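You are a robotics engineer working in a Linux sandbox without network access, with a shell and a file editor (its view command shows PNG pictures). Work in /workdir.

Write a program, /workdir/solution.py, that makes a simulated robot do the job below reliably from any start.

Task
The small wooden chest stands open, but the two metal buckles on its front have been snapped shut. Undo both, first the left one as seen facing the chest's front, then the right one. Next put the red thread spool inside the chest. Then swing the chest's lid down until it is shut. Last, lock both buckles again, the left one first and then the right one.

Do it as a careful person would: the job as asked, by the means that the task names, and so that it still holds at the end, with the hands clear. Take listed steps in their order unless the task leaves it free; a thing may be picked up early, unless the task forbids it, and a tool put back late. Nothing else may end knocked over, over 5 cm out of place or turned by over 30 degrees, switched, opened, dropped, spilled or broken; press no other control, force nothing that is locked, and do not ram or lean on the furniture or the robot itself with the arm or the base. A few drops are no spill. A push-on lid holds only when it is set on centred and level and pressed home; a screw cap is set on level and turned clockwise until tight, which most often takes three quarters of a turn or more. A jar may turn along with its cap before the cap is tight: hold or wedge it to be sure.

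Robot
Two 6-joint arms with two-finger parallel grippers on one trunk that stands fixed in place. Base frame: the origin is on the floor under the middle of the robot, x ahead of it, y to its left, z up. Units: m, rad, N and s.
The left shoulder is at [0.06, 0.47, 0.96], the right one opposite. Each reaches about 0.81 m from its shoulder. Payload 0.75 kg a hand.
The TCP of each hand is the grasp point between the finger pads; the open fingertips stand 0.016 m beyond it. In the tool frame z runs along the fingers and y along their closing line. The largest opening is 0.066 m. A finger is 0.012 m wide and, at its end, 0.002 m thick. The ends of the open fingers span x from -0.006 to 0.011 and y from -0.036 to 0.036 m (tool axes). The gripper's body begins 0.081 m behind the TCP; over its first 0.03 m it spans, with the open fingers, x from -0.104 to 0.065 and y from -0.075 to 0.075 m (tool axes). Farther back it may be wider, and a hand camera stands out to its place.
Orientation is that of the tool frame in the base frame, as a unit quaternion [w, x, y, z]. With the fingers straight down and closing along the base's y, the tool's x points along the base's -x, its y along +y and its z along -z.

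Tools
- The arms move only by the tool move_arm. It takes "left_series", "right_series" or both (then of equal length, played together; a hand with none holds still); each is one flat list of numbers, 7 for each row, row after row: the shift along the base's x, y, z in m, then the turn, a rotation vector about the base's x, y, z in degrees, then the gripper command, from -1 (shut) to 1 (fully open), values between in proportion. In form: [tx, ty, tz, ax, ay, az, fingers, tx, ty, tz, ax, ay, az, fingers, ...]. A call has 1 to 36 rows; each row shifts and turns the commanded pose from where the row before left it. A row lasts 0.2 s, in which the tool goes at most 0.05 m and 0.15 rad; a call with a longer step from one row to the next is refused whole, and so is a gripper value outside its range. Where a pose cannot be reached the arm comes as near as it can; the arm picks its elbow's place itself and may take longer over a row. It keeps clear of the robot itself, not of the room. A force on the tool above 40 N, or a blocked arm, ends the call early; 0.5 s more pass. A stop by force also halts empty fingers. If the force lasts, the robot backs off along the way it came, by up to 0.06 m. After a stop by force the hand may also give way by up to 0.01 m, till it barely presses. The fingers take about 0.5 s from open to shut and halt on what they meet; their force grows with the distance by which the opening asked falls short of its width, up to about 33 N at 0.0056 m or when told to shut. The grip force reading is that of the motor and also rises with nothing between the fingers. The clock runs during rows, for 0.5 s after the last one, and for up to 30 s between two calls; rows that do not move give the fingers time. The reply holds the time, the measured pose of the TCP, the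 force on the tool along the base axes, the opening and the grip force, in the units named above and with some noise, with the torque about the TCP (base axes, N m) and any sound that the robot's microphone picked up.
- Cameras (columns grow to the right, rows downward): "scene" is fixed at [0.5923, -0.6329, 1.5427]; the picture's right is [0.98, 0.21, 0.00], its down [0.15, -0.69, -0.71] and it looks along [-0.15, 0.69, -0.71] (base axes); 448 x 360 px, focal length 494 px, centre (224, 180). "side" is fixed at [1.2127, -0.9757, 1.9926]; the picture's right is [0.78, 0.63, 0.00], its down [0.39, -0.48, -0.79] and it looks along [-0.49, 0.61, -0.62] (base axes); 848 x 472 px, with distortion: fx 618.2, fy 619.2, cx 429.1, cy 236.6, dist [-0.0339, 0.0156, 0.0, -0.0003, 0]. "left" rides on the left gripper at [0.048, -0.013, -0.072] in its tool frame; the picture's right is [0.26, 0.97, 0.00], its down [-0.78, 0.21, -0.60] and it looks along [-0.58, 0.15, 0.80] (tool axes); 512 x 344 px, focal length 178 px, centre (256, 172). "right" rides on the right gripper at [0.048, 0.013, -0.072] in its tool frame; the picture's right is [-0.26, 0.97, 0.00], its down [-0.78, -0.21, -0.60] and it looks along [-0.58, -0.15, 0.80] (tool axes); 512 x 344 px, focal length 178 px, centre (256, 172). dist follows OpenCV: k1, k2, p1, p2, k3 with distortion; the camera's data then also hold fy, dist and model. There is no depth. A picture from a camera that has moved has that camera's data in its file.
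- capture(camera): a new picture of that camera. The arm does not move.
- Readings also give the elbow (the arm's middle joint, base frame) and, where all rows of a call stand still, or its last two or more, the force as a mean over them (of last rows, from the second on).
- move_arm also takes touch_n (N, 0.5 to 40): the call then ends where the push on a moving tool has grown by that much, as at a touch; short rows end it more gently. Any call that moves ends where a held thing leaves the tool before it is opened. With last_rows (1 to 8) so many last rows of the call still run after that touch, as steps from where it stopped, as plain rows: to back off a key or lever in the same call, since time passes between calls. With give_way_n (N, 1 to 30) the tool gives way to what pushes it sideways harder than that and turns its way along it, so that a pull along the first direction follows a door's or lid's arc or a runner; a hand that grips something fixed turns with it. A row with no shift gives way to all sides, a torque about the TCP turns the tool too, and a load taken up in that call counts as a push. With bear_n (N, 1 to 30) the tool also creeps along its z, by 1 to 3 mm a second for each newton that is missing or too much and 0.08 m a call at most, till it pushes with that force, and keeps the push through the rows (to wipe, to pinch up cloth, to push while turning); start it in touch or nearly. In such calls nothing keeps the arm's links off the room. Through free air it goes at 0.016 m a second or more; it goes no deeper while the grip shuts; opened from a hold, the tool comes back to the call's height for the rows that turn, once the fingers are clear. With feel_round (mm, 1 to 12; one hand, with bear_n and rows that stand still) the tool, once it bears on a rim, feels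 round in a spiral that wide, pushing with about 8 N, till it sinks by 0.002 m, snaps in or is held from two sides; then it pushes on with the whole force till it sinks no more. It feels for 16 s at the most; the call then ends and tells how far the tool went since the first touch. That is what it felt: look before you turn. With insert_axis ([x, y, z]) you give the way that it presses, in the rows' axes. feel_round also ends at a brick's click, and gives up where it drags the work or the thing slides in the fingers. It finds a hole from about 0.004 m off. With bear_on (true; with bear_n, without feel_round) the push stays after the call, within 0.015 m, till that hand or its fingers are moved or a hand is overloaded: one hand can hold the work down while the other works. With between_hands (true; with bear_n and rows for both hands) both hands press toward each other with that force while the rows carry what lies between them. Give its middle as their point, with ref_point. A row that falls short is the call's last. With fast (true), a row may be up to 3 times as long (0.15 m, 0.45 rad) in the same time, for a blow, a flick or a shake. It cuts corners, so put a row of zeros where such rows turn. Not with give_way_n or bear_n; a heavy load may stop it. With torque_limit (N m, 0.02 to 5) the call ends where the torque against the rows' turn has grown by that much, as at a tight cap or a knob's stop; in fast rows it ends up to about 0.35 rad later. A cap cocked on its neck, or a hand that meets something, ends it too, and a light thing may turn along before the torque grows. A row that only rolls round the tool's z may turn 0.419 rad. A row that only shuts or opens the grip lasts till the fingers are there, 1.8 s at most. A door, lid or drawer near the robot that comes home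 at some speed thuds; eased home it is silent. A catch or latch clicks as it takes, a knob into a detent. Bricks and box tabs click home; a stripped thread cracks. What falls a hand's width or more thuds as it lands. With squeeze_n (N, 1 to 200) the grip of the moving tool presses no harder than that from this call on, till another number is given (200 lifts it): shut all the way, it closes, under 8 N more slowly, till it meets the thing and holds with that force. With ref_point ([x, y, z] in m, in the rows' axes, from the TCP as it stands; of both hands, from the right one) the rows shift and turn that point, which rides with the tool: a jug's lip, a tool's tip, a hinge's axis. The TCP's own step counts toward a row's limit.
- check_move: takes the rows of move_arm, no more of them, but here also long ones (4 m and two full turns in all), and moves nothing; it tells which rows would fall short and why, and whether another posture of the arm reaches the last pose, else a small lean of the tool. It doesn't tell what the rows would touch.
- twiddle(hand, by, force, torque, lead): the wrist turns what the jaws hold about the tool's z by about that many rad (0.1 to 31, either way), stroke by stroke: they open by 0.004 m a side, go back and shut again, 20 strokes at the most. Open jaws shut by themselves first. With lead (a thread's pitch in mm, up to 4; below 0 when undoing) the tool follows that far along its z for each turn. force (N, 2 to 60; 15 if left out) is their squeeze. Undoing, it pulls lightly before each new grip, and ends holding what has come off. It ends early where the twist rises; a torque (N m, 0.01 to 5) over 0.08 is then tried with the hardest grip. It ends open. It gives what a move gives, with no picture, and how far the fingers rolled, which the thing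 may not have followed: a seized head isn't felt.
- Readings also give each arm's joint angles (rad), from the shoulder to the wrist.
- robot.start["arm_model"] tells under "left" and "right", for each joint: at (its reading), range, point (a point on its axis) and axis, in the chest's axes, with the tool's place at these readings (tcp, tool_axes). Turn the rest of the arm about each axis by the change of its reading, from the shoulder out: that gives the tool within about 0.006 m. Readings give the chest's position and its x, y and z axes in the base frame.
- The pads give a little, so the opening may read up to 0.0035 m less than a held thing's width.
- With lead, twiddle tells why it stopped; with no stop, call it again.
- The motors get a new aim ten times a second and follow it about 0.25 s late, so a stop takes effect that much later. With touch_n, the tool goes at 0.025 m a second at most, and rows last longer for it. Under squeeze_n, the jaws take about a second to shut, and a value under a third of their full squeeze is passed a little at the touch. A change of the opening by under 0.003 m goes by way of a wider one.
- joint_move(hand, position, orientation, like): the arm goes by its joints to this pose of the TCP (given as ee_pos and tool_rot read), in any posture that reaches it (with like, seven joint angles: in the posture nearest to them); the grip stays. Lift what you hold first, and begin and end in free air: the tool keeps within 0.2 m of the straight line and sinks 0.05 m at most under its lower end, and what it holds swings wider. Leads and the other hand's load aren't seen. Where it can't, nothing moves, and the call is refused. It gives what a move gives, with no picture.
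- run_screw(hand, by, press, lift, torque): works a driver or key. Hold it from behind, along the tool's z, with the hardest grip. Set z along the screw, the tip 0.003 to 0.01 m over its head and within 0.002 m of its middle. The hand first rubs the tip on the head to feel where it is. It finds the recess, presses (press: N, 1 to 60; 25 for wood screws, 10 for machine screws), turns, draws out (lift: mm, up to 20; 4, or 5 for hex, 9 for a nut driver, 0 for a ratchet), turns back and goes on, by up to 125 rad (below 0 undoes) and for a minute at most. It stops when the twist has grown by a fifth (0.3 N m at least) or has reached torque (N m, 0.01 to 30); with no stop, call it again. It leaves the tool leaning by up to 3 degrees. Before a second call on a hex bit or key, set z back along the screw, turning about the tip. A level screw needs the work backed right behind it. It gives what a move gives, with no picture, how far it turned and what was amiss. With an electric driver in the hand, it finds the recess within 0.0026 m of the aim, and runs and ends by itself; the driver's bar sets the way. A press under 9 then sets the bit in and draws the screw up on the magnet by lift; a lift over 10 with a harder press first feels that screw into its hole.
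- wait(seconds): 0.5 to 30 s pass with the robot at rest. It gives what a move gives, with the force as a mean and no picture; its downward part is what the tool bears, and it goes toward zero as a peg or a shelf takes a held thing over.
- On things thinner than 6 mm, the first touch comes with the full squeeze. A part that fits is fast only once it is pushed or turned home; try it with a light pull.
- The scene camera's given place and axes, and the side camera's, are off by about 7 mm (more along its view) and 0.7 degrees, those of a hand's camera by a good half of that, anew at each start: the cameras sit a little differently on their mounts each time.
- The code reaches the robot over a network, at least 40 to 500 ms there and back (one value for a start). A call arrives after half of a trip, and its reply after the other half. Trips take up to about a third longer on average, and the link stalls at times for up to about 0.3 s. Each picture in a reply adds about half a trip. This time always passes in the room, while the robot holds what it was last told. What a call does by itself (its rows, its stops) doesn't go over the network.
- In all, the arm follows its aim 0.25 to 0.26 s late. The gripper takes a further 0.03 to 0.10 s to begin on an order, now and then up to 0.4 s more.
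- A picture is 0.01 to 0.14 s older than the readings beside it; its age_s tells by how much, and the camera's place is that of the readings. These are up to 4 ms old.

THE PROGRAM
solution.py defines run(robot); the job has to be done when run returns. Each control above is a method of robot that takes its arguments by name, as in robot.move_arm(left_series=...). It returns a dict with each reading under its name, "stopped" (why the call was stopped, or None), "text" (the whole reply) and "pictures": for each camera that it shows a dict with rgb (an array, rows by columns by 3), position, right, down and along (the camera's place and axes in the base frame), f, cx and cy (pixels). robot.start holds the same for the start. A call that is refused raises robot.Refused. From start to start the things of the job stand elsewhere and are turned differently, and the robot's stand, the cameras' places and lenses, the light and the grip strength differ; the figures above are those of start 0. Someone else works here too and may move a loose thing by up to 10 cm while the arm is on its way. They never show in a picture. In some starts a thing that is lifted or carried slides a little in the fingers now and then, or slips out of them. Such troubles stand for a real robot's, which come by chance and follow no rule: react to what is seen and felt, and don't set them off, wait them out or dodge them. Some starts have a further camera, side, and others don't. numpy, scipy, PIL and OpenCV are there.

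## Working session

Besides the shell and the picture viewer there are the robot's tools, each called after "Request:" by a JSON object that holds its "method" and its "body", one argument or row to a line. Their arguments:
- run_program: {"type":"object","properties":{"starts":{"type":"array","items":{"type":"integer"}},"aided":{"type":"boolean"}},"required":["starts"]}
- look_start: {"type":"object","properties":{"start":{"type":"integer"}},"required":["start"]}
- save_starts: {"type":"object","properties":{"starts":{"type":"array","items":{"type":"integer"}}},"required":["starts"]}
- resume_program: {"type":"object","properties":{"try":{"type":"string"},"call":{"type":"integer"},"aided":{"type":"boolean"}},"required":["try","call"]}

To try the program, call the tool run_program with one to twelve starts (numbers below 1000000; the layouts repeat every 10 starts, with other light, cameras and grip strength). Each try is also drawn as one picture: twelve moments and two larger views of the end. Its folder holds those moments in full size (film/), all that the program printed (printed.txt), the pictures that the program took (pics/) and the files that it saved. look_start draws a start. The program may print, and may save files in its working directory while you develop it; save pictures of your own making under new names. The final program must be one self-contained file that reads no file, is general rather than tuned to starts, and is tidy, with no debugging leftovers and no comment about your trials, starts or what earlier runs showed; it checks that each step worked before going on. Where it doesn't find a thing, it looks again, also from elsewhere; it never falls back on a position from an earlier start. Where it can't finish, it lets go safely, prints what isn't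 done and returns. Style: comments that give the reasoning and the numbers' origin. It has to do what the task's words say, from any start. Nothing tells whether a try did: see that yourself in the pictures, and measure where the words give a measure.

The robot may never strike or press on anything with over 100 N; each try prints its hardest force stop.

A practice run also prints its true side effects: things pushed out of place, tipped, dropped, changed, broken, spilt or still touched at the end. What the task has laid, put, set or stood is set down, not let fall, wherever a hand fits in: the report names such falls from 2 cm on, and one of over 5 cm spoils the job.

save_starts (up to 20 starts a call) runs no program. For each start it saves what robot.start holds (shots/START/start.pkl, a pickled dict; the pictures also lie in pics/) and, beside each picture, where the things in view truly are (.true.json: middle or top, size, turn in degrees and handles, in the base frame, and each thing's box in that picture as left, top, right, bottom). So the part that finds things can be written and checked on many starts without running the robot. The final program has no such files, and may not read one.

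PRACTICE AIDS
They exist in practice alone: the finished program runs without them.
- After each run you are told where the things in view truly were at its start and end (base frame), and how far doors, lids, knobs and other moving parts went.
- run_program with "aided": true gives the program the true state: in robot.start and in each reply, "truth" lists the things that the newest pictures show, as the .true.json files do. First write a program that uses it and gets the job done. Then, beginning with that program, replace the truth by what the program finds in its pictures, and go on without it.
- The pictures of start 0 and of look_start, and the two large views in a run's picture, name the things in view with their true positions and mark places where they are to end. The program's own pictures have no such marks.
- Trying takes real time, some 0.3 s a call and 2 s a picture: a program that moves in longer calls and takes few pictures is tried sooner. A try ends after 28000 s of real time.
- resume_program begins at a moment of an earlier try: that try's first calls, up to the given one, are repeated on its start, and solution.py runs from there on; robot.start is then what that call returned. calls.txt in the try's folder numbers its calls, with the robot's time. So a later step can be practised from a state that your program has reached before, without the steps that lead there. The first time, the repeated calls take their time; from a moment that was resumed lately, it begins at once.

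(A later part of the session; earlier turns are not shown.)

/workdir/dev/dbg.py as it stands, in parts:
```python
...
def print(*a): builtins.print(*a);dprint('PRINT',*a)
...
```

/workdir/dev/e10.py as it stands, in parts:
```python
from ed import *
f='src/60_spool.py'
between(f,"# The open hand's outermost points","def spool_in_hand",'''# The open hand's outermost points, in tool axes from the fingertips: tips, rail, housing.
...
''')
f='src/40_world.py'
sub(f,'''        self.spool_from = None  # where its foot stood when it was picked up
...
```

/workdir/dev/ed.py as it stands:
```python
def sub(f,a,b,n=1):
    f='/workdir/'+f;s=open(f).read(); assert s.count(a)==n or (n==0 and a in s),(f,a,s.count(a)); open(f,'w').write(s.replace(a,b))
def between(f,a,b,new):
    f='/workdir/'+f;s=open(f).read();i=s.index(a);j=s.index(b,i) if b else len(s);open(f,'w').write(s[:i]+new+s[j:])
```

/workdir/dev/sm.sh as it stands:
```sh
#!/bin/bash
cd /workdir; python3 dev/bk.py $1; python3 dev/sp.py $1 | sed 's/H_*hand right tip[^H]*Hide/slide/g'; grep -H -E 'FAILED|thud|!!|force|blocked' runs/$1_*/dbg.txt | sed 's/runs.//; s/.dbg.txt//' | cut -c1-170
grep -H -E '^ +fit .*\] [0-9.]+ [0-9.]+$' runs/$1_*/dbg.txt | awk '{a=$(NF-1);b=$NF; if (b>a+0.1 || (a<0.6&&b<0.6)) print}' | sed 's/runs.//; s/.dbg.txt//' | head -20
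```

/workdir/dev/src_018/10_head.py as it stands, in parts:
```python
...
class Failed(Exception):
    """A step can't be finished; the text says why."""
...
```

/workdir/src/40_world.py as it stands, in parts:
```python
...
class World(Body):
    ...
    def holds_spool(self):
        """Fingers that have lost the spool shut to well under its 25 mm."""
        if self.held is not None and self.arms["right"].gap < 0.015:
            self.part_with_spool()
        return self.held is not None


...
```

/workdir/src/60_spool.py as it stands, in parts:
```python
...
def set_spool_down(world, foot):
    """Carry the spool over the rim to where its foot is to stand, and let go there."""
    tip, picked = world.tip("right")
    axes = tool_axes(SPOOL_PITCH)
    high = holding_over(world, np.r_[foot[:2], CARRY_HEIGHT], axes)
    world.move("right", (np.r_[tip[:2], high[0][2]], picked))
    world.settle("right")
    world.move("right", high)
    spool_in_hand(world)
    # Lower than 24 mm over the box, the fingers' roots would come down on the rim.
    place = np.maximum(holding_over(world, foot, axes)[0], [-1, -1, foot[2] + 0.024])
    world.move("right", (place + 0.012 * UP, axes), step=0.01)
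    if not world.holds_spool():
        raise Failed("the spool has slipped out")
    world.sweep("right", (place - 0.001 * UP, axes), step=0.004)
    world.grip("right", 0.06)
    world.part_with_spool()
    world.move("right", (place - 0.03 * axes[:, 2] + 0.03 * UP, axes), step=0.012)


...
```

Request:
{"method": "run_program", "body": {
  "starts": [0,1,2,3,4,5,6,7,8,9],
  "aided": true
}}

```text
start 0: the program ran to its end; ended at 68 s after 39 calls; force stops 0; side effects: none; picture: runs/019_start0/film.png
truly, at the start (base frame, m): left chest buckle middle [0.382, 0.023, 0.842], turned to 170.0 degrees (shut 170.0, open 0.0); right chest buckle middle [0.617, -0.212, 0.842], turned to 170.0 degrees (shut 170.0, open 0.0); thread spool middle [0.439, -0.073, 0.781], turned -19.0 degrees; wooden chest middle [0.565, -0.029, 0.833], turned -45.0 degrees; chest lid middle [0.65, 0.056, 0.992], turned to 95.0 degrees (shut 0.0, open 95.0); sponge middle [0.46, 0.544, 1.029]; water jug middle [0.346, 0.714, 1.085], turned 155.0 degrees; top right pine drawer middle [0.525, 0.592, 0.872], slid to 0.0 (shut 0.0, open 0.3); left lid strap middle [0.52, 0.154, 1.039], turned to 88.0 degrees (shut 0.0, open -100.0); kettle switch middle [0.227, 0.881, 1.051], turned to 0.0 degrees (shut 0.0, open 14.0); left chest handle middle [0.391, 0.109, 0.845], turned to -0.2 degrees (shut -50.0, open 78.0); spray bottle trigger middle [0.582, 0.8, 1.238], turned to -0.0 degrees (shut 0.0, open 20.0)
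truly, at the end (base frame, m): left chest buckle middle [0.382, 0.023, 0.842], turned to 170.0 degrees (shut 170.0, open 0.0); right chest buckle middle [0.617, -0.212, 0.842], turned to 170.0 degrees (shut 170.0, open 0.0); thread spool middle [0.6, -0.113, 0.886], turned -146.0 degrees; wooden chest middle [0.565, -0.029, 0.833], turned -45.0 degrees; chest lid middle [0.65, 0.056, 0.992], turned to 95.0 degrees (shut 0.0, open 95.0); sponge middle [0.46, 0.544, 1.029]; water jug middle [0.346, 0.714, 1.085], turned 155.0 degrees; notions box lid middle [0.641, -0.104, 0.863], turned -45.0 degrees; notions box middle [0.641, -0.104, 0.845], turned -45.0 degrees; notions box lid middle [0.641, -0.104, 0.811], turned -45.0 degrees; notions box middle [0.548, -0.01, 0.793], turned -45.0 degrees; left lid strap middle [0.52, 0.154, 1.039], turned to 88.1 degrees (shut 0.0, open -100.0); left chest handle middle [0.391, 0.109, 0.845], turned to -0.2 degrees (shut -50.0, open 78.0); right chest handle middle [0.692, -0.192, 0.829], turned to -50.0 degrees (shut -50.0, open 78.0); right lid strap middle [0.758, -0.084, 1.04], turned to 88.1 degrees (shut 0.0, open -100.0); top right pine drawer middle [0.525, 0.592, 0.872], slid to 0.0 (shut 0.0, open 0.3)
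truly, parts that move: left chest buckle turns from 170 (shut) to 0 (open) degrees: 170 at the start, 170 to 170 on the way, 170 at the end; right chest buckle turns from 170 (shut) to 0 (open) degrees: 170 at the start, 170 to 170 on the way, 170 at the end; chest lid turns from 0 (shut) to 95 (open) degrees: 95 at the start, 95 to 95 on the way, 95 at the end; top right pine drawer slides from 0 (shut) to 300 (open) mm: 0 at the start, 0 to 0 on the way, 0 at the end; left lid strap turns from 0 (shut) to -100 (open) degrees: 88 at the start, 88 to 88.1 on the way, 88.1 at the end; kettle switch turns from 0 (shut) to 14 (open) degrees: 0 at the start, 0 to 0 on the way, 0 at the end; left chest handle turns from -50 (shut) to 78 (open) degrees: -0.2 at the start, -0.2 to -0.2 on the way, -0.2 at the end; spray bottle trigger turns from 0 (shut) to 20 (open) degrees: -0 at the start, -0 to -0 on the way, -0 at the end
The job is done.

start 1: the program ran to its end; ended at 59 s after 38 calls; force stops 0; side effects: none; picture: runs/019_start1/film.png
truly, at the start (base frame, m): left chest buckle middle [0.417, 0.059, 0.842], turned to 170.0 degrees (shut 170.0, open 0.0); right chest buckle middle [0.652, -0.177, 0.842], turned to 170.0 degrees (shut 170.0, open 0.0); thread spool middle [0.537, -0.122, 0.781], turned -174.0 degrees; wooden chest middle [0.601, 0.007, 0.833], turned -45.0 degrees; chest lid middle [0.685, 0.091, 0.992], turned to 95.0 degrees (shut 0.0, open 95.0); sponge middle [0.495, 0.58, 1.029]; water jug middle [0.382, 0.75, 1.085], turned 155.0 degrees; left lid strap middle [0.555, 0.19, 1.039], turned to 88.0 degrees (shut 0.0, open -100.0); top right pine drawer middle [0.56, 0.628, 0.872], slid to 0.0 (shut 0.0,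 open 0.3)
truly, at the end (base frame, m): left chest buckle middle [0.417, 0.059, 0.842], turned to 170.0 degrees (shut 170.0, open 0.0); right chest buckle middle [0.652, -0.177, 0.842], turned to 170.0 degrees (shut 170.0, open 0.0); thread spool middle [0.642, -0.073, 0.886], turned -115.0 degrees; wooden chest middle [0.601, 0.007, 0.833], turned -45.0 degrees; chest lid middle [0.685, 0.091, 0.992], turned to 95.0 degrees (shut 0.0, open 95.0); sponge middle [0.495, 0.58, 1.029]; notions box lid middle [0.677, -0.069, 0.863], turned -45.0 degrees; notions box middle [0.677, -0.069, 0.845], turned -45.0 degrees; notions box lid middle [0.677, -0.069, 0.811], turned -45.0 degrees; water jug middle [0.382, 0.75, 1.085], turned 155.0 degrees; notions box middle [0.583, 0.025, 0.793], turned -45.0 degrees; right chest handle middle [0.728, -0.157, 0.829], turned to -50.0 degrees (shut -50.0, open 78.0); left lid strap middle [0.555, 0.19, 1.039], turned to 88.1 degrees (shut 0.0, open -100.0); left chest handle middle [0.426, 0.145, 0.845], turned to -0.2 degrees (shut -50.0, open 78.0); right lid strap middle [0.793, -0.049, 1.04], turned to 88.1 degrees (shut 0.0, open -100.0); top right pine drawer middle [0.56, 0.628, 0.872], slid to 0.0 (shut 0.0, open 0.3)
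truly, parts that move: left chest buckle turns from 170 (shut) to 0 (open) degrees: 170 at the start, 170 to 170 on the way, 170 at the end; right chest buckle turns from 170 (shut) to 0 (open) degrees: 170 at the start, 170 to 170 on the way, 170 at the end; chest lid turns from 0 (shut) to 95 (open) degrees: 95 at the start, 95 to 95 on the way, 95 at the end; left lid strap turns from 0 (shut) to -100 (open) degrees: 88 at the start, 88 to 88.1 on the way, 88.1 at the end; top right pine drawer slides from 0 (shut) to 300 (open) mm: 0 at the start, 0 to 0 on the way, 0 at the end; left chest handle turns from -50 (shut) to 78 (open) degrees: -0.2 at the start, -0.2 to -0.2 on the way, -0.2 at the end; right chest handle turns from -50 (shut) to 78 (open) degrees: -50 at the start, -50 to -50 on the way, -50 at the end; right lid strap turns from 0 (shut) to -100 (open) degrees: 88 at the start, 88 to 88.1 on the way, 88.1 at the end
The job is done.

start 2: the program ran to its end; ended at 189 s after 117 calls; force stops 0; side effects: spool red on the floor; picture: runs/019_start2/film.png
truly, at the start (base frame, m): left chest buckle middle [0.415, 0.063, 0.842], turned to 170.0 degrees (shut 170.0, open 0.0); right chest buckle middle [0.651, -0.172, 0.842], turned to 170.0 degrees (shut 170.0, open 0.0); thread spool middle [0.519, -0.078, 0.781], turned -67.0 degrees; wooden chest middle [0.598, 0.012, 0.833], turned -45.0 degrees; chest lid middle [0.683, 0.097, 0.992], turned to 95.0 degrees (shut 0.0, open 95.0); sponge middle [0.459, 0.545, 1.029]; water jug middle [0.346, 0.714, 1.085], turned 155.0 degrees; top right pine drawer middle [0.525, 0.592, 0.872], slid to 0.0 (shut 0.0, open 0.3); left lid strap middle [0.552, 0.195, 1.039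], turned to 88.0 degrees (shut 0.0, open -100.0); kettle switch middle [0.227, 0.881, 1.051], turned to 0.0 degrees (shut 0.0, open 14.0); spray bottle trigger middle [0.582, 0.801, 1.238], turned to -0.0 degrees (shut 0.0, open 20.0); spray bottle middle [0.615, 0.785, 1.148], turned -25.0 degrees
truly, at the end (base frame, m): left chest buckle middle [0.415, 0.063, 0.842], turned to 170.0 degrees (shut 170.0, open 0.0); right chest buckle middle [0.651, -0.172, 0.842], turned to 170.0 degrees (shut 170.0, open 0.0); wooden chest middle [0.598, 0.012, 0.833], turned -45.0 degrees; chest lid middle [0.683, 0.097, 0.992], turned to 95.0 degrees (shut 0.0, open 95.0); sponge middle [0.459, 0.545, 1.029]; water jug middle [0.346, 0.714, 1.085], turned 155.0 degrees; notions box lid middle [0.675, -0.063, 0.863], turned -45.0 degrees; notions box middle [0.675, -0.063, 0.845], turned -45.0 degrees; notions box lid middle [0.675, -0.063, 0.811], turned -45.0 degrees; notions box middle [0.581, 0.03, 0.793], turned -45.0 degrees; left lid strap middle [0.552, 0.195, 1.039], turned to 88.0 degrees (shut 0.0, open -100.0); right chest handle middle [0.726, -0.151, 0.829], turned to -50.0 degrees (shut -50.0, open 78.0); left chest handle middle [0.424, 0.149, 0.845], turned to -0.2 degrees (shut -50.0, open 78.0); right lid strap middle [0.791, -0.043, 1.04], turned to 88.0 degrees (shut 0.0, open -100.0); top right pine drawer middle [0.525, 0.592, 0.872], slid to 0.0 (shut 0.0, open 0.3)
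truly, parts that move: left chest buckle turns from 170 (shut) to 0 (open) degrees: 170 at the start, 170 to 170 on the way, 170 at the end; right chest buckle turns from 170 (shut) to 0 (open) degrees: 170 at the start, 170 to 170 on the way, 170 at the end; chest lid turns from 0 (shut) to 95 (open) degrees: 95 at the start, 95 to 95 on the way, 95 at the end; top right pine drawer slides from 0 (shut) to 300 (open) mm: 0 at the start, 0 to 0 on the way, 0 at the end; left lid strap turns from 0 (shut) to -100 (open) degrees: 88 at the start, 88 to 88 on the way, 88 at the end; kettle switch turns from 0 (shut) to 14 (open) degrees: 0 at the start, 0 to 0 on the way, 0 at the end; spray bottle trigger turns from 0 (shut) to 20 (open) degrees: -0 at the start, -0 to -0 on the way, -0 at the end; left chest handle turns from -50 (shut) to 78 (open) degrees: -0.2 at the start, -0.2 to -0.2 on the way, -0.2 at the end
Stopped: the spool isn't to be seen.
Not done: put the spool in the chest.

start 3: the program ran to its end; ended at 75 s after 45 calls; force stops 0; side effects: none; picture: runs/019_start3/film.png
truly, at the start (base frame, m): left chest buckle middle [0.347, 0.129, 0.842], turned to 170.0 degrees (shut 170.0, open 0.0); right chest buckle middle [0.588, -0.101, 0.842], turned to 170.0 degrees (shut 170.0, open 0.0); thread spool middle [0.373, -0.012, 0.781], turned -82.0 degrees; wooden chest middle [0.532, 0.081, 0.833], turned -44.0 degrees; chest lid middle [0.615, 0.167, 0.992], turned to 95.0 degrees (shut 0.0, open 95.0); left lid strap middle [0.482, 0.263, 1.039], turned to 88.0 degrees (shut 0.0, open -100.0); left chest handle middle [0.355, 0.215, 0.845], turned to -0.2 degrees (shut -50.0, open 78.0)
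truly, at the end (base frame, m): left chest buckle middle [0.347, 0.129, 0.842], turned to 170.0 degrees (shut 170.0, open 0.0); right chest buckle middle [0.588, -0.101, 0.842], turned to 170.0 degrees (shut 170.0, open 0.0); thread spool middle [0.572, -0.002, 0.893], turned -141.0 degrees; wooden chest middle [0.532, 0.081, 0.833], turned -44.0 degrees; chest lid middle [0.615, 0.167, 0.992], turned to 95.0 degrees (shut 0.0, open 95.0); sponge middle [0.389, 0.615, 1.029]; notions box lid middle [0.61, 0.008, 0.863], turned -44.0 degrees; left lid strap middle [0.482, 0.263, 1.039], turned to 88.1 degrees (shut 0.0, open -100.0); notions box middle [0.61, 0.008, 0.845], turned -44.0 degrees; notions box lid middle [0.61, 0.007, 0.811], turned -44.0 degrees; notions box middle [0.514, 0.099, 0.793], turned -44.0 degrees; water jug middle [0.276, 0.785, 1.085], turned 155.0 degrees; right chest handle middle [0.663, -0.079, 0.829], turned to -50.0 degrees (shut -50.0, open 78.0); left chest handle middle [0.355, 0.215, 0.845], turned to -0.2 degrees (shut -50.0, open 78.0); right lid strap middle [0.726, 0.03, 1.04], turned to 88.1 degrees (shut 0.0, open -100.0); top right pine drawer middle [0.454, 0.663, 0.872], slid to 0.0 (shut 0.0, open 0.3)
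truly, parts that move: left chest buckle turns from 170 (shut) to 0 (open) degrees: 170 at the start, 170 to 170 on the way, 170 at the end; right chest buckle turns from 170 (shut) to 0 (open) degrees: 170 at the start, 170 to 170 on the way, 170 at the end; chest lid turns from 0 (shut) to 95 (open) degrees: 95 at the start, 95 to 95 on the way, 95 at the end; left lid strap turns from 0 (shut) to -100 (open) degrees: 88 at the start, 88 to 88.1 on the way, 88.1 at the end; left chest handle turns from -50 (shut) to 78 (open) degrees: -0.2 at the start, -0.2 to -0.2 on the way, -0.2 at the end; top right pine drawer slides from 0 (shut) to 300 (open) mm: 0 at the start, 0 to 0 on the way, 0 at the end; right chest handle turns from -50 (shut) to 78 (open) degrees: -50 at the start, -50 to -50 on the way, -50 at the end; right lid strap turns from 0 (shut) to -100 (open) degrees: 88 at the start, 88 to 88.1 on the way, 88.1 at the end
The job is done.

start 4: the program ran to its end; ended at 38 s after 26 calls; force stops 0; side effects: spool red was dropped, not set down; thread spool was let fall 14 cm into its place; picture: runs/019_start4/film.png
truly, at the start (base frame, m): left chest buckle middle [0.417, 0.059, 0.842], turned to 170.0 degrees (shut 170.0, open 0.0); right chest buckle middle [0.652, -0.177, 0.842], turned to 170.0 degrees (shut 170.0, open 0.0); thread spool middle [0.472, -0.042, 0.781], turned 163.0 degrees; wooden chest middle [0.601, 0.007, 0.833], turned -45.0 degrees; chest lid middle [0.685, 0.091, 0.992], turned to 95.0 degrees (shut 0.0, open 95.0); sponge middle [0.495, 0.58, 1.029]; water jug middle [0.382, 0.75, 1.085], turned 155.0 degrees; left lid strap middle [0.555, 0.19, 1.039], turned to 88.0 degrees (shut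 0.0, open -100.0); top right pine drawer middle [0.56, 0.628, 0.872], slid to 0.0 (shut 0.0, open 0.3)
truly, at the end (base frame, m): left chest buckle middle [0.417, 0.059, 0.842], turned to 170.0 degrees (shut 170.0, open 0.0); right chest buckle middle [0.652, -0.177, 0.842], turned to 170.0 degrees (shut 170.0, open 0.0); thread spool middle [0.568, 0.008, 0.786], turned 135.0 degrees; wooden chest middle [0.601, 0.007, 0.833], turned -45.0 degrees; chest lid middle [0.685, 0.091, 0.992], turned to 95.0 degrees (shut 0.0, open 95.0); sponge middle [0.495, 0.58, 1.029]; notions box lid middle [0.677, -0.069, 0.863], turned -45.0 degrees; notions box middle [0.677, -0.069, 0.845], turned -45.0 degrees; notions box lid middle [0.677, -0.069, 0.811], turned -45.0 degrees; water jug middle [0.382, 0.75, 1.085], turned 155.0 degrees; notions box middle [0.583, 0.025, 0.793], turned -45.0 degrees; right chest handle middle [0.728, -0.157, 0.829], turned to -50.0 degrees (shut -50.0, open 78.0); left chest handle middle [0.426, 0.145, 0.845], turned to -0.2 degrees (shut -50.0, open 78.0); left lid strap middle [0.555, 0.19, 1.039], turned to 88.1 degrees (shut 0.0, open -100.0); right lid strap middle [0.793, -0.049, 1.04], turned to 88.1 degrees (shut 0.0, open -100.0); top right pine drawer middle [0.56, 0.628, 0.872], slid to 0.0 (shut 0.0, open 0.3)
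truly, parts that move: left chest buckle turns from 170 (shut) to 0 (open) degrees: 170 at the start, 170 to 170 on the way, 170 at the end; right chest buckle turns from 170 (shut) to 0 (open) degrees: 170 at the start, 170 to 170 on the way, 170 at the end; chest lid turns from 0 (shut) to 95 (open) degrees: 95 at the start, 95 to 95 on the way, 95 at the end; left lid strap turns from 0 (shut) to -100 (open) degrees: 88 at the start, 88 to 88.1 on the way, 88.1 at the end; top right pine drawer slides from 0 (shut) to 300 (open) mm: 0 at the start, 0 to 0 on the way, 0 at the end; left chest handle turns from -50 (shut) to 78 (open) degrees: -0.2 at the start, -0.2 to -0.2 on the way, -0.2 at the end; right chest handle turns from -50 (shut) to 78 (open) degrees: -50 at the start, -50 to -50 on the way, -50 at the end; right lid strap turns from 0 (shut) to -100 (open) degrees: 88 at the start, 88 to 88.1 on the way, 88.1 at the end
The job is done.

start 5: the program ran to its end; ended at 74 s after 43 calls; force stops 0; side effects: spool red was dropped, not set down; thread spool was let fall 16 cm into its place; picture: runs/019_start5/film.png
truly, at the start (base frame, m): left chest buckle middle [0.382, 0.023, 0.842], turned to 170.0 degrees (shut 170.0, open 0.0); right chest buckle middle [0.617, -0.212, 0.842], turned to 170.0 degrees (shut 170.0, open 0.0); thread spool middle [0.385, -0.032, 0.781], turned -76.0 degrees; wooden chest middle [0.565, -0.029, 0.833], turned -45.0 degrees; chest lid middle [0.65, 0.056, 0.992], turned to 95.0 degrees (shut 0.0, open 95.0); sponge middle [0.46, 0.544, 1.029]; water jug middle [0.346, 0.714, 1.085], turned 155.0 degrees; top right pine drawer middle [0.525, 0.592, 0.872], slid to 0.0 (shut 0.0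, open 0.3); left lid strap middle [0.52, 0.154, 1.039], turned to 88.0 degrees (shut 0.0, open -100.0); left chest handle middle [0.391, 0.109, 0.845], turned to -0.2 degrees (shut -50.0, open 78.0); spray bottle trigger middle [0.582, 0.8, 1.238], turned to -0.0 degrees (shut 0.0, open 20.0)
truly, at the end (base frame, m): left chest buckle middle [0.382, 0.023, 0.842], turned to 170.0 degrees (shut 170.0, open 0.0); right chest buckle middle [0.617, -0.212, 0.842], turned to 170.0 degrees (shut 170.0, open 0.0); thread spool middle [0.44, 0.01, 0.789], turned -67.0 degrees; wooden chest middle [0.565, -0.029, 0.833], turned -45.0 degrees; chest lid middle [0.65, 0.056, 0.992], turned to 95.0 degrees (shut 0.0, open 95.0); sponge middle [0.46, 0.544, 1.029]; water jug middle [0.346, 0.714, 1.085], turned 155.0 degrees; notions box lid middle [0.641, -0.104, 0.863], turned -45.0 degrees; notions box middle [0.641, -0.104, 0.845], turned -45.0 degrees; notions box lid middle [0.641, -0.104, 0.811], turned -45.0 degrees; notions box middle [0.548, -0.01, 0.793], turned -45.0 degrees; left lid strap middle [0.52, 0.154, 1.039], turned to 88.1 degrees (shut 0.0, open -100.0); right chest handle middle [0.692, -0.192, 0.829], turned to -50.0 degrees (shut -50.0, open 78.0); left chest handle middle [0.391, 0.109, 0.845], turned to -0.2 degrees (shut -50.0, open 78.0); right lid strap middle [0.758, -0.084, 1.04], turned to 88.1 degrees (shut 0.0, open -100.0); top right pine drawer middle [0.525, 0.592, 0.872], slid to 0.0 (shut 0.0, open 0.3)
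truly, parts that move: left chest buckle turns from 170 (shut) to 0 (open) degrees: 170 at the start, 170 to 170 on the way, 170 at the end; right chest buckle turns from 170 (shut) to 0 (open) degrees: 170 at the start, 170 to 170 on the way, 170 at the end; chest lid turns from 0 (shut) to 95 (open) degrees: 95 at the start, 95 to 95 on the way, 95 at the end; top right pine drawer slides from 0 (shut) to 300 (open) mm: 0 at the start, 0 to 0 on the way, 0 at the end; left lid strap turns from 0 (shut) to -100 (open) degrees: 88 at the start, 88 to 88.1 on the way, 88.1 at the end; left chest handle turns from -50 (shut) to 78 (open) degrees: -0.2 at the start, -0.2 to -0.2 on the way, -0.2 at the end; spray bottle trigger turns from 0 (shut) to 20 (open) degrees: -0 at the start, -0 to -0 on the way, -0 at the end; right chest handle turns from -50 (shut) to 78 (open) degrees: -50 at the start, -50 to -50 on the way, -50 at the end
The spool left the fingers over the chest, whose walls hide it now.
The job is done.

start 6: the program ran to its end; ended at 167 s after 118 calls; force stops 0; side effects: spool red on the floor; picture: runs/019_start6/film.png
truly, at the start (base frame, m): left chest buckle middle [0.382, 0.023, 0.842], turned to 170.0 degrees (shut 170.0, open 0.0); right chest buckle middle [0.617, -0.212, 0.842], turned to 170.0 degrees (shut 170.0, open 0.0); thread spool middle [0.518, -0.155, 0.781], turned 87.0 degrees; wooden chest middle [0.565, -0.029, 0.833], turned -45.0 degrees; chest lid middle [0.65, 0.056, 0.992], turned to 95.0 degrees (shut 0.0, open 95.0); sponge middle [0.46, 0.544, 1.029]; water jug middle [0.346, 0.714, 1.085], turned 155.0 degrees; top right pine drawer middle [0.525, 0.592, 0.872], slid to 0.0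 (shut 0.0, open 0.3); left lid strap middle [0.52, 0.154, 1.039], turned to 88.0 degrees (shut 0.0, open -100.0); kettle switch middle [0.227, 0.881, 1.051], turned to 0.0 degrees (shut 0.0, open 14.0); left chest handle middle [0.391, 0.109, 0.845], turned to -0.2 degrees (shut -50.0, open 78.0); spray bottle middle [0.615, 0.785, 1.148], turned -25.0 degrees
truly, at the end (base frame, m): left chest buckle middle [0.382, 0.023, 0.842], turned to 170.0 degrees (shut 170.0, open 0.0); right chest buckle middle [0.617, -0.212, 0.842], turned to 170.0 degrees (shut 170.0, open 0.0); wooden chest middle [0.565, -0.029, 0.833], turned -45.0 degrees; chest lid middle [0.65, 0.056, 0.992], turned to 95.0 degrees (shut 0.0, open 95.0); sponge middle [0.46, 0.544, 1.029]; water jug middle [0.346, 0.714, 1.085], turned 155.0 degrees; notions box lid middle [0.641, -0.104, 0.863], turned -45.0 degrees; notions box middle [0.641, -0.104, 0.845], turned -45.0 degrees; notions box lid middle [0.641, -0.104, 0.811], turned -45.0 degrees; notions box middle [0.548, -0.01, 0.793], turned -45.0 degrees; left lid strap middle [0.52, 0.154, 1.039], turned to 88.0 degrees (shut 0.0, open -100.0); left chest handle middle [0.391, 0.109, 0.845], turned to -0.2 degrees (shut -50.0, open 78.0); right chest handle middle [0.692, -0.192, 0.829], turned to -50.0 degrees (shut -50.0, open 78.0); right lid strap middle [0.758, -0.084, 1.04], turned to 88.0 degrees (shut 0.0, open -100.0); top right pine drawer middle [0.525, 0.592, 0.872], slid to 0.0 (shut 0.0, open 0.3); kettle switch middle [0.227, 0.881, 1.051], turned to 0.0 degrees (shut 0.0, open 14.0)
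truly, parts that move: left chest buckle turns from 170 (shut) to 0 (open) degrees: 170 at the start, 170 to 170 on the way, 170 at the end; right chest buckle turns from 170 (shut) to 0 (open) degrees: 170 at the start, 170 to 170 on the way, 170 at the end; chest lid turns from 0 (shut) to 95 (open) degrees: 95 at the start, 95 to 95 on the way, 95 at the end; top right pine drawer slides from 0 (shut) to 300 (open) mm: 0 at the start, 0 to 0 on the way, 0 at the end; left lid strap turns from 0 (shut) to -100 (open) degrees: 88 at the start, 88 to 88 on the way, 88 at the end; kettle switch turns from 0 (shut) to 14 (open) degrees: 0 at the start, 0 to 0 on the way, 0 at the end; left chest handle turns from -50 (shut) to 78 (open) degrees: -0.2 at the start, -0.2 to -0.2 on the way, -0.2 at the end; right chest handle turns from -50 (shut) to 78 (open) degrees: -50 at the start, -50 to -50 on the way, -50 at the end
Stopped: the spool isn't to be seen.
Not done: put the spool in the chest.

start 7: the program ran to its end; ended at 312 s after 200 calls; force stops 0; side effects: none; picture: runs/019_start7/film.png
truly, at the start (base frame, m): left chest buckle middle [0.382, 0.023, 0.842], turned to 170.0 degrees (shut 170.0, open 0.0); right chest buckle middle [0.617, -0.212, 0.842], turned to 170.0 degrees (shut 170.0, open 0.0); thread spool middle [0.552, -0.205, 0.781], turned 58.0 degrees; wooden chest middle [0.565, -0.029, 0.833], turned -45.0 degrees; chest lid middle [0.65, 0.056, 0.992], turned to 95.0 degrees (shut 0.0, open 95.0); sponge middle [0.46, 0.544, 1.029]; water jug middle [0.346, 0.714, 1.085], turned 155.0 degrees; top right pine drawer middle [0.525, 0.592, 0.872], slid to 0.0 (shut 0.0, open 0.3); left lid strap middle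 [0.52, 0.154, 1.039], turned to 88.0 degrees (shut 0.0, open -100.0); spray bottle middle [0.615, 0.785, 1.148], turned -25.0 degrees
truly, at the end (base frame, m): left chest buckle middle [0.382, 0.026, 0.842], turned to 170.0 degrees (shut 170.0, open 0.0); right chest buckle middle [0.616, -0.211, 0.842], turned to 169.9 degrees (shut 170.0, open 0.0); thread spool middle [0.603, -0.11, 0.893], turned 56.0 degrees; wooden chest middle [0.565, -0.027, 0.833], turned -45.0 degrees; chest lid middle [0.566, -0.026, 0.932], turned to -0.0 degrees (shut 0.0, open 95.0); right lid strap middle [0.618, -0.209, 0.861], turned to -0.3 degrees (shut 0.0, open -100.0); sponge middle [0.46, 0.544, 1.029]; water jug middle [0.346, 0.714, 1.085], turned 155.0 degrees; right chest handle middle [0.691, -0.191, 0.829], turned to -50.0 degrees (shut -50.0, open 78.0); left lid strap middle [0.384, 0.028, 0.861], turned to 0.1 degrees (shut 0.0, open -100.0); top right pine drawer middle [0.525, 0.592, 0.872], slid to 0.0 (shut 0.0, open 0.3); kettle switch middle [0.227, 0.881, 1.051], turned to 0.0 degrees (shut 0.0, open 14.0)
truly, parts that move: left chest buckle turns from 170 (shut) to 0 (open) degrees: 170 at the start, 3.3 to 170 on the way, 170 at the end; right chest buckle turns from 170 (shut) to 0 (open) degrees: 170 at the start, 3.4 to 170 on the way, 169.9 at the end; chest lid turns from 0 (shut) to 95 (open) degrees: 95 at the start, -0 to 95 on the way, -0 at the end; top right pine drawer slides from 0 (shut) to 300 (open) mm: 0 at the start, 0 to 0 on the way, 0 at the end; left lid strap turns from 0 (shut) to -100 (open) degrees: 88 at the start, -64.1 to 88.4 on the way, 0.1 at the end; left chest handle turns from -50 (shut) to 78 (open) degrees: -0.2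 at the start, -1.7 to -0.2 on the way, -1.7 at the end; right chest handle turns from -50 (shut) to 78 (open) degrees: -50 at the start, -50 to -50 on the way, -50 at the end; right lid strap turns from 0 (shut) to -100 (open) degrees: 88 at the start, -40.8 to 88.4 on the way, -0.3 at the end
The job is done.

start 8: the program ran to its end; ended at 62 s after 45 calls; force stops 0; side effects: none; picture: runs/019_start8/film.png
truly, at the start (base frame, m): left chest buckle middle [0.311, 0.094, 0.842], turned to 170.0 degrees (shut 170.0, open 0.0); right chest buckle middle [0.546, -0.141, 0.842], turned to 170.0 degrees (shut 170.0, open 0.0); thread spool middle [0.38, -0.025, 0.781], turned -173.0 degrees; wooden chest middle [0.495, 0.042, 0.833], turned -45.0 degrees; chest lid middle [0.579, 0.127, 0.992], turned to 95.0 degrees (shut 0.0, open 95.0); left lid strap middle [0.449, 0.225, 1.039], turned to 88.0 degrees (shut 0.0, open -100.0); left chest handle middle [0.32, 0.18, 0.845], turned to -0.2 degrees (shut -50.0, open 78.0); notions box lid middle [0.571, -0.033, 0.863], turned -45.0 degrees
truly, at the end (base frame, m): left chest buckle middle [0.311, 0.094, 0.842], turned to 170.0 degrees (shut 170.0, open 0.0); right chest buckle middle [0.546, -0.141, 0.842], turned to 170.0 degrees (shut 170.0, open 0.0); thread spool middle [0.425, -0.048, 0.781], turned -165.0 degrees; wooden chest middle [0.495, 0.042, 0.833], turned -45.0 degrees; chest lid middle [0.579, 0.127, 0.992], turned to 95.0 degrees (shut 0.0, open 95.0); notions box lid middle [0.571, -0.033, 0.863], turned -45.0 degrees; sponge middle [0.389, 0.615, 1.029]; notions box middle [0.571, -0.033, 0.845], turned -45.0 degrees; notions box lid middle [0.571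, -0.033, 0.811], turned -45.0 degrees; notions box middle [0.477, 0.061, 0.793], turned -45.0 degrees; right chest handle middle [0.622, -0.121, 0.829], turned to -50.0 degrees (shut -50.0, open 78.0); left lid strap middle [0.449, 0.225, 1.039], turned to 88.0 degrees (shut 0.0, open -100.0); right lid strap middle [0.687, -0.013, 1.04], turned to 88.0 degrees (shut 0.0, open -100.0); left chest handle middle [0.32, 0.18, 0.845], turned to -0.2 degrees (shut -50.0, open 78.0); water jug middle [0.275, 0.785, 1.085], turned 155.0 degrees; top right pine drawer middle [0.454, 0.663, 0.872], slid to 0.0 (shut 0.0, open 0.3)
truly, parts that move: left chest buckle turns from 170 (shut) to 0 (open) degrees: 170 at the start, 170 to 170 on the way, 170 at the end; right chest buckle turns from 170 (shut) to 0 (open) degrees: 170 at the start, 170 to 170 on the way, 170 at the end; chest lid turns from 0 (shut) to 95 (open) degrees: 95 at the start, 95 to 95 on the way, 95 at the end; left lid strap turns from 0 (shut) to -100 (open) degrees: 88 at the start, 88 to 88 on the way, 88 at the end; left chest handle turns from -50 (shut) to 78 (open) degrees: -0.2 at the start, -0.2 to -0.2 on the way, -0.2 at the end; top right pine drawer slides from 0 (shut) to 300 (open) mm: 0 at the start, 0 to 0 on the way, 0 at the end; right chest handle turns from -50 (shut) to 78 (open) degrees: -50 at the start, -50 to -50 on the way, -50 at the end; right lid strap turns from 0 (shut) to -100 (open) degrees: 88 at the start, 88 to 88 on the way, 88 at the end
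Stopped: injected.
Not done: put the spool in the chest.

start 9: the program ran to its end; ended at 168 s after 119 calls; force stops 0; side effects: spool red on the floor; picture: runs/019_start9/film.png
truly, at the start (base frame, m): left chest buckle middle [0.382, 0.023, 0.842], turned to 170.0 degrees (shut 170.0, open 0.0); right chest buckle middle [0.617, -0.212, 0.842], turned to 170.0 degrees (shut 170.0, open 0.0); thread spool middle [0.419, -0.071, 0.781], turned 122.0 degrees; wooden chest middle [0.565, -0.028, 0.833], turned -45.0 degrees; chest lid middle [0.65, 0.056, 0.992], turned to 95.0 degrees (shut 0.0, open 95.0); sponge middle [0.459, 0.545, 1.029]; water jug middle [0.346, 0.714, 1.085], turned 155.0 degrees; top right pine drawer middle [0.525, 0.592, 0.872], slid to 0.0 (shut 0.0, open 0.3); left lid strap middle [0.52, 0.154, 1.039], turned to 88.0 degrees (shut 0.0, open -100.0); kettle switch middle [0.227, 0.881, 1.051], turned to 0.0 degrees (shut 0.0, open 14.0); spray bottle trigger middle [0.582, 0.801, 1.238], turned to -0.0 degrees (shut 0.0, open 20.0); spray bottle middle [0.615, 0.785, 1.148], turned -25.0 degrees
truly, at the end (base frame, m): left chest buckle middle [0.382, 0.023, 0.842], turned to 170.0 degrees (shut 170.0, open 0.0); right chest buckle middle [0.617, -0.212, 0.842], turned to 170.0 degrees (shut 170.0, open 0.0); wooden chest middle [0.565, -0.028, 0.833], turned -45.0 degrees; chest lid middle [0.65, 0.056, 0.992], turned to 95.0 degrees (shut 0.0, open 95.0); sponge middle [0.459, 0.545, 1.029]; water jug middle [0.346, 0.714, 1.085], turned 155.0 degrees; notions box lid middle [0.641, -0.104, 0.863], turned -45.0 degrees; notions box middle [0.641, -0.104, 0.845], turned -45.0 degrees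; notions box lid middle [0.641, -0.104, 0.811], turned -45.0 degrees; notions box middle [0.548, -0.01, 0.793], turned -45.0 degrees; left chest handle middle [0.391, 0.109, 0.845], turned to -0.2 degrees (shut -50.0, open 78.0); left lid strap middle [0.52, 0.154, 1.039], turned to 88.0 degrees (shut 0.0, open -100.0); right chest handle middle [0.692, -0.192, 0.829], turned to -50.0 degrees (shut -50.0, open 78.0); right lid strap middle [0.758, -0.084, 1.04], turned to 88.0 degrees (shut 0.0, open -100.0); top right pine drawer middle [0.525, 0.592, 0.872], slid to 0.0 (shut 0.0, open 0.3)
truly, parts that move: left chest buckle turns from 170 (shut) to 0 (open) degrees: 170 at the start, 170 to 170 on the way, 170 at the end; right chest buckle turns from 170 (shut) to 0 (open) degrees: 170 at the start, 170 to 170 on the way, 170 at the end; chest lid turns from 0 (shut) to 95 (open) degrees: 95 at the start, 95 to 95 on the way, 95 at the end; top right pine drawer slides from 0 (shut) to 300 (open) mm: 0 at the start, 0 to 0 on the way, 0 at the end; left lid strap turns from 0 (shut) to -100 (open) degrees: 88 at the start, 88 to 88 on the way, 88 at the end; kettle switch turns from 0 (shut) to 14 (open) degrees: 0 at the start, 0 to 0 on the way, 0 at the end; spray bottle trigger turns from 0 (shut) to 20 (open) degrees: -0 at the start, -0 to -0 on the way, -0 at the end; left chest handle turns from -50 (shut) to 78 (open) degrees: -0.2 at the start, -0.2 to -0.2 on the way, -0.2 at the end
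Stopped: the spool isn't to be seen.
Not done: put the spool in the chest.
```

```bash
cd /workdir && for s in 2 6 9 8; do echo == $s; grep -E " S\[|FAILED|!|spot_spool \[\] \[|pinch" runs/019_start$s/dbg.txt | sed 's/| L=.*C(/C(/; s/np.float64//; s/array//g; s/  */ /g' | cut -c1-150 | head -16; done
```

```text
== 2
0 c2 t1 search scene C(0.598 0.012 -45) S[ 7.8 -119.5 21. ] tilt 0
1 c4 t11 check_chest right tip [ -51. -190.5 226.5] gap 66.2 C(0.598 0.012 -45) S[ 7.8 -119.5 21. ] tilt 0
2 c6 t13 spool_views right tip [ -1. -190.7 230.9] gap 66.2 C(0.598 0.012 -45) S[ 7.8 -119.5 21. ] tilt 0
 = spot_spool [] [(946.0), ([ 8., -120., 22.]), ([ 0., 0., 1000.])]
3 c9 t19 approach_spool right tip [ 15.3 -158.5 62. ] gap 66.2 C(0.598 0.012 -45) S[ 7.8 -119.5 21. ] tilt 0
 = spot_spool [] [(872.0), ([ 7., -119., 22.]), ([ 0., 0., 1000.])]
 pinch at [ 6.3 -113. 28.1] gap 24.2
 ! 14 move_arm lose t 28.8 ['heard: thud, thud']
 pinch at [ 7.4 -111. 103.7] gap 0.2
 FAILED injected slip ['run', 'persist', 'stow_spool', 'set_spool_down', 'lose']
4 c19 t35 check_chest right tip [ -49.6 -193.5 220.6] gap 65.9 C(0.598 0.012 -45) S[ 155.6 -374.8 -746. ] tilt 90
5 c21 t37 spool_views right tip [ -0.4 -190.2 230.4] gap 65.9 C(0.598 0.012 -45) S[ 155.6 -374.8 -746. ] tilt 90
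6 c22 t37 spool_views scene C(0.598 0.012 -45) S[ 155.6 -374.8 -746. ] tilt 90
 FAILED the spool isn't to be seen ['run', 'run', 'run', 'persist', 'stow_spool']
 FAILED the spool isn't to be seen ['run', 'run', 'run', 'persist', 'stow_spool']
 FAILED the spool isn't to be seen ['run', 'run', 'run', 'persist', 'stow_spool']
== 6
0 c2 t1 search scene C(0.565 -0.029 -45) S[ 55.9 -122.3 21. ] tilt 0
1 c4 t10 check_chest right tip [ -51.1 -189.8 212.2] gap 65.8 C(0.565 -0.029 -45) S[ 55.9 -122.3 21. ] tilt 0
2 c6 t12 spool_views right tip [ -0.7 -190.7 235.9] gap 65.8 C(0.565 -0.029 -45) S[ 55.9 -122.3 21. ] tilt 0
 = spot_spool [] [(950.0), ([ 58., -123., 22.]), ([ 0., 0., 1000.])]
3 c9 t17 approach_spool right tip [ 66.2 -160.9 62.8] gap 65.8 C(0.565 -0.029 -45) S[ 55.9 -122.3 21. ] tilt 0
 = spot_spool [] [(918.0), ([ 55., -121., 22.]), ([ 0., 0., 1000.])]
 pinch at [ 55.3 -113.5 27.6] gap 23.4
 ! 14 move_arm lose t 25.4 ['heard: thud']
 ! 15 move_arm lose t 26.9 ['heard: thud']
 pinch at [ 55.3 -134.8 60. ] gap 0.2
 FAILED injected slip ['run', 'persist', 'stow_spool', 'set_spool_down', 'lose']
4 c20 t32 check_chest right tip [ -49.2 -189.3 212.2] gap 66.0 C(0.565 -0.029 -45) S[ 48.8 -549.4 -746. ] tilt 90
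5 c22 t33 spool_views right tip [ -0.6 -191.8 235.7] gap 66.0 C(0.565 -0.029 -45) S[ 48.8 -549.4 -746. ] tilt 90
6 c23 t33 spool_views scene C(0.565 -0.029 -45) S[ 48.8 -549.4 -746. ] tilt 90
 FAILED the spool isn't to be seen ['run', 'run', 'run', 'persist', 'stow_spool']
 FAILED the spool isn't to be seen ['run', 'run', 'run', 'persist', 'stow_spool']
== 9
0 c2 t1 search scene C(0.565 -0.028 -45) S[ -72.8 -133.6 21. ] tilt 0
1 c4 t11 check_chest right tip [ -51.1 -190.4 229.1] gap 65.8 C(0.565 -0.028 -45) S[ -72.8 -133.6 21. ] tilt 0
2 c6 t13 spool_views right tip [ -0.2 -190.6 232.8] gap 65.8 C(0.565 -0.028 -45) S[ -72.8 -133.6 21. ] tilt 0
 = spot_spool [] [(663.0), ([ -76., -137., 22.]), ([ 0., 0., 1000.])]
3 c7 t13 spool_views scene C(0.565 -0.028 -45) S[ -72.8 -133.6 21. ] tilt 0
 = spot_spool [] [(804.0), ([ -76., -134., 21.]), ([ 0., 0., 1000.])]
4 c10 t20 approach_spool right tip [ -83.8 -172.5 62.8] gap 65.8 C(0.565 -0.028 -45) S[ -72.8 -133.6 21. ] tilt 0
 = spot_spool [] [(938.0), ([ -71., -132., 22.]), ([ 0., 0., 1000.])]
 pinch at [ -70.2 -122.7 29.9] gap 23.2
 ! 16 move_arm lose t 31.5 ['heard: thud, thud']
 pinch at [ -70.9 -135. 59.6] gap 0.0
 FAILED injected slip ['run', 'persist', 'stow_spool', 'set_spool_down', 'lose']
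5 c21 t36 check_chest right tip [ -49.4 -189.3 211.1] gap 65.9 C(0.565 -0.028 -45) S[ -41.7 -55.9 -746. ] tilt 90
6 c23 t39 spool_views right tip [ -0.1 -191.4 235.2] gap 65.9 C(0.565 -0.028 -45) S[ -41.7 -55.9 -746. ] tilt 90
7 c24 t39 spool_views scene C(0.565 -0.028 -45) S[ -41.7 -55.9 -746. ] tilt 90
8 c25 t39 spool_views side C(0.565 -0.028 -45) S[ -41.7 -55.9 -746. ] tilt 90
== 8
0 c2 t2 search scene C(0.495 0.042 -45) S[ -33.9 -128.7 21. ] tilt 0
1 c4 t12 check_chest right tip [ -49.6 -189.5 211.7] gap 66.2 C(0.495 0.042 -45) S[ -33.9 -128.7 21. ] tilt 0
2 c6 t13 spool_views right tip [ -1.4 -190.7 234.6] gap 66.2 C(0.495 0.042 -45) S[ -33.9 -128.7 21. ] tilt 0
 = spot_spool [] [(945.0), ([ -33., -130., 22.]), ([ 0., 0., 1000.])]
3 c9 t18 approach_spool right tip [ -39.9 -167.4 63.8] gap 66.2 C(0.495 0.042 -45) S[ 15.6 -111.7 21. ] tilt 0
 = spot_spool [] [(885.0), ([ 18., -112., 22.]), ([ 0., 0., 1000.])]
4 c13 t25 approach_spool right tip [ 10.7 -149.1 63.7] gap 66.2 C(0.495 0.042 -45) S[ 15.6 -111.7 21. ] tilt 0
 = spot_spool [] [(912.0), ([ 18., -110., 21.]), ([ 0., 0., 1000.])]
 pinch at [ 17.7 -102.6 27.2] gap 23.5
 FAILED injected ['run', 'run', 'persist', 'stow_spool', 'set_spool_down']
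5 c20 t35 check_chest right tip [ -47.2 -193.3 220. ] gap 23.6 C(0.495 0.042 -45) S[ -46.7 -205.1 220. ] tilt 27
 FAILED injected ['run', 'run', 'persist', 'stow_spool', 'set_spool_down']
6 c25 t39 check_chest right tip [ -50.4 -194.7 224.2] gap 23.5 C(0.495 0.042 -45) S[ -52.3 -203.6 224. ] tilt 26
 FAILED injected ['run', 'run', 'persist', 'stow_spool', 'set_spool_down']
7 c30 t43 check_chest right tip [ -50.9 -191.7 228.9] gap 23.5 C(0.495 0.042 -45) S[ -53. -201.5 228. ] tilt 26
 FAILED injected ['run', 'run', 'persist', 'stow_spool', 'set_spool_down']
```

```bash
cd /workdir/dev && python3 - <<'E'
from ed import *
sub('src/40_world.py','''        if self.held is not None and self.arms["right"].gap < 0.015:
''','''        if self.held is not None and self.arms["right"].gap < 0.015:
            print("The spool has slipped out of the fingers.")
''')
sub('src/60_spool.py','''raise Failed("the spool has slipped out")''','''raise Failed("the spool doesn't stay in the fingers")''')
E
./mk.sh dbg
```

```text
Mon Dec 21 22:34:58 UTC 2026
```

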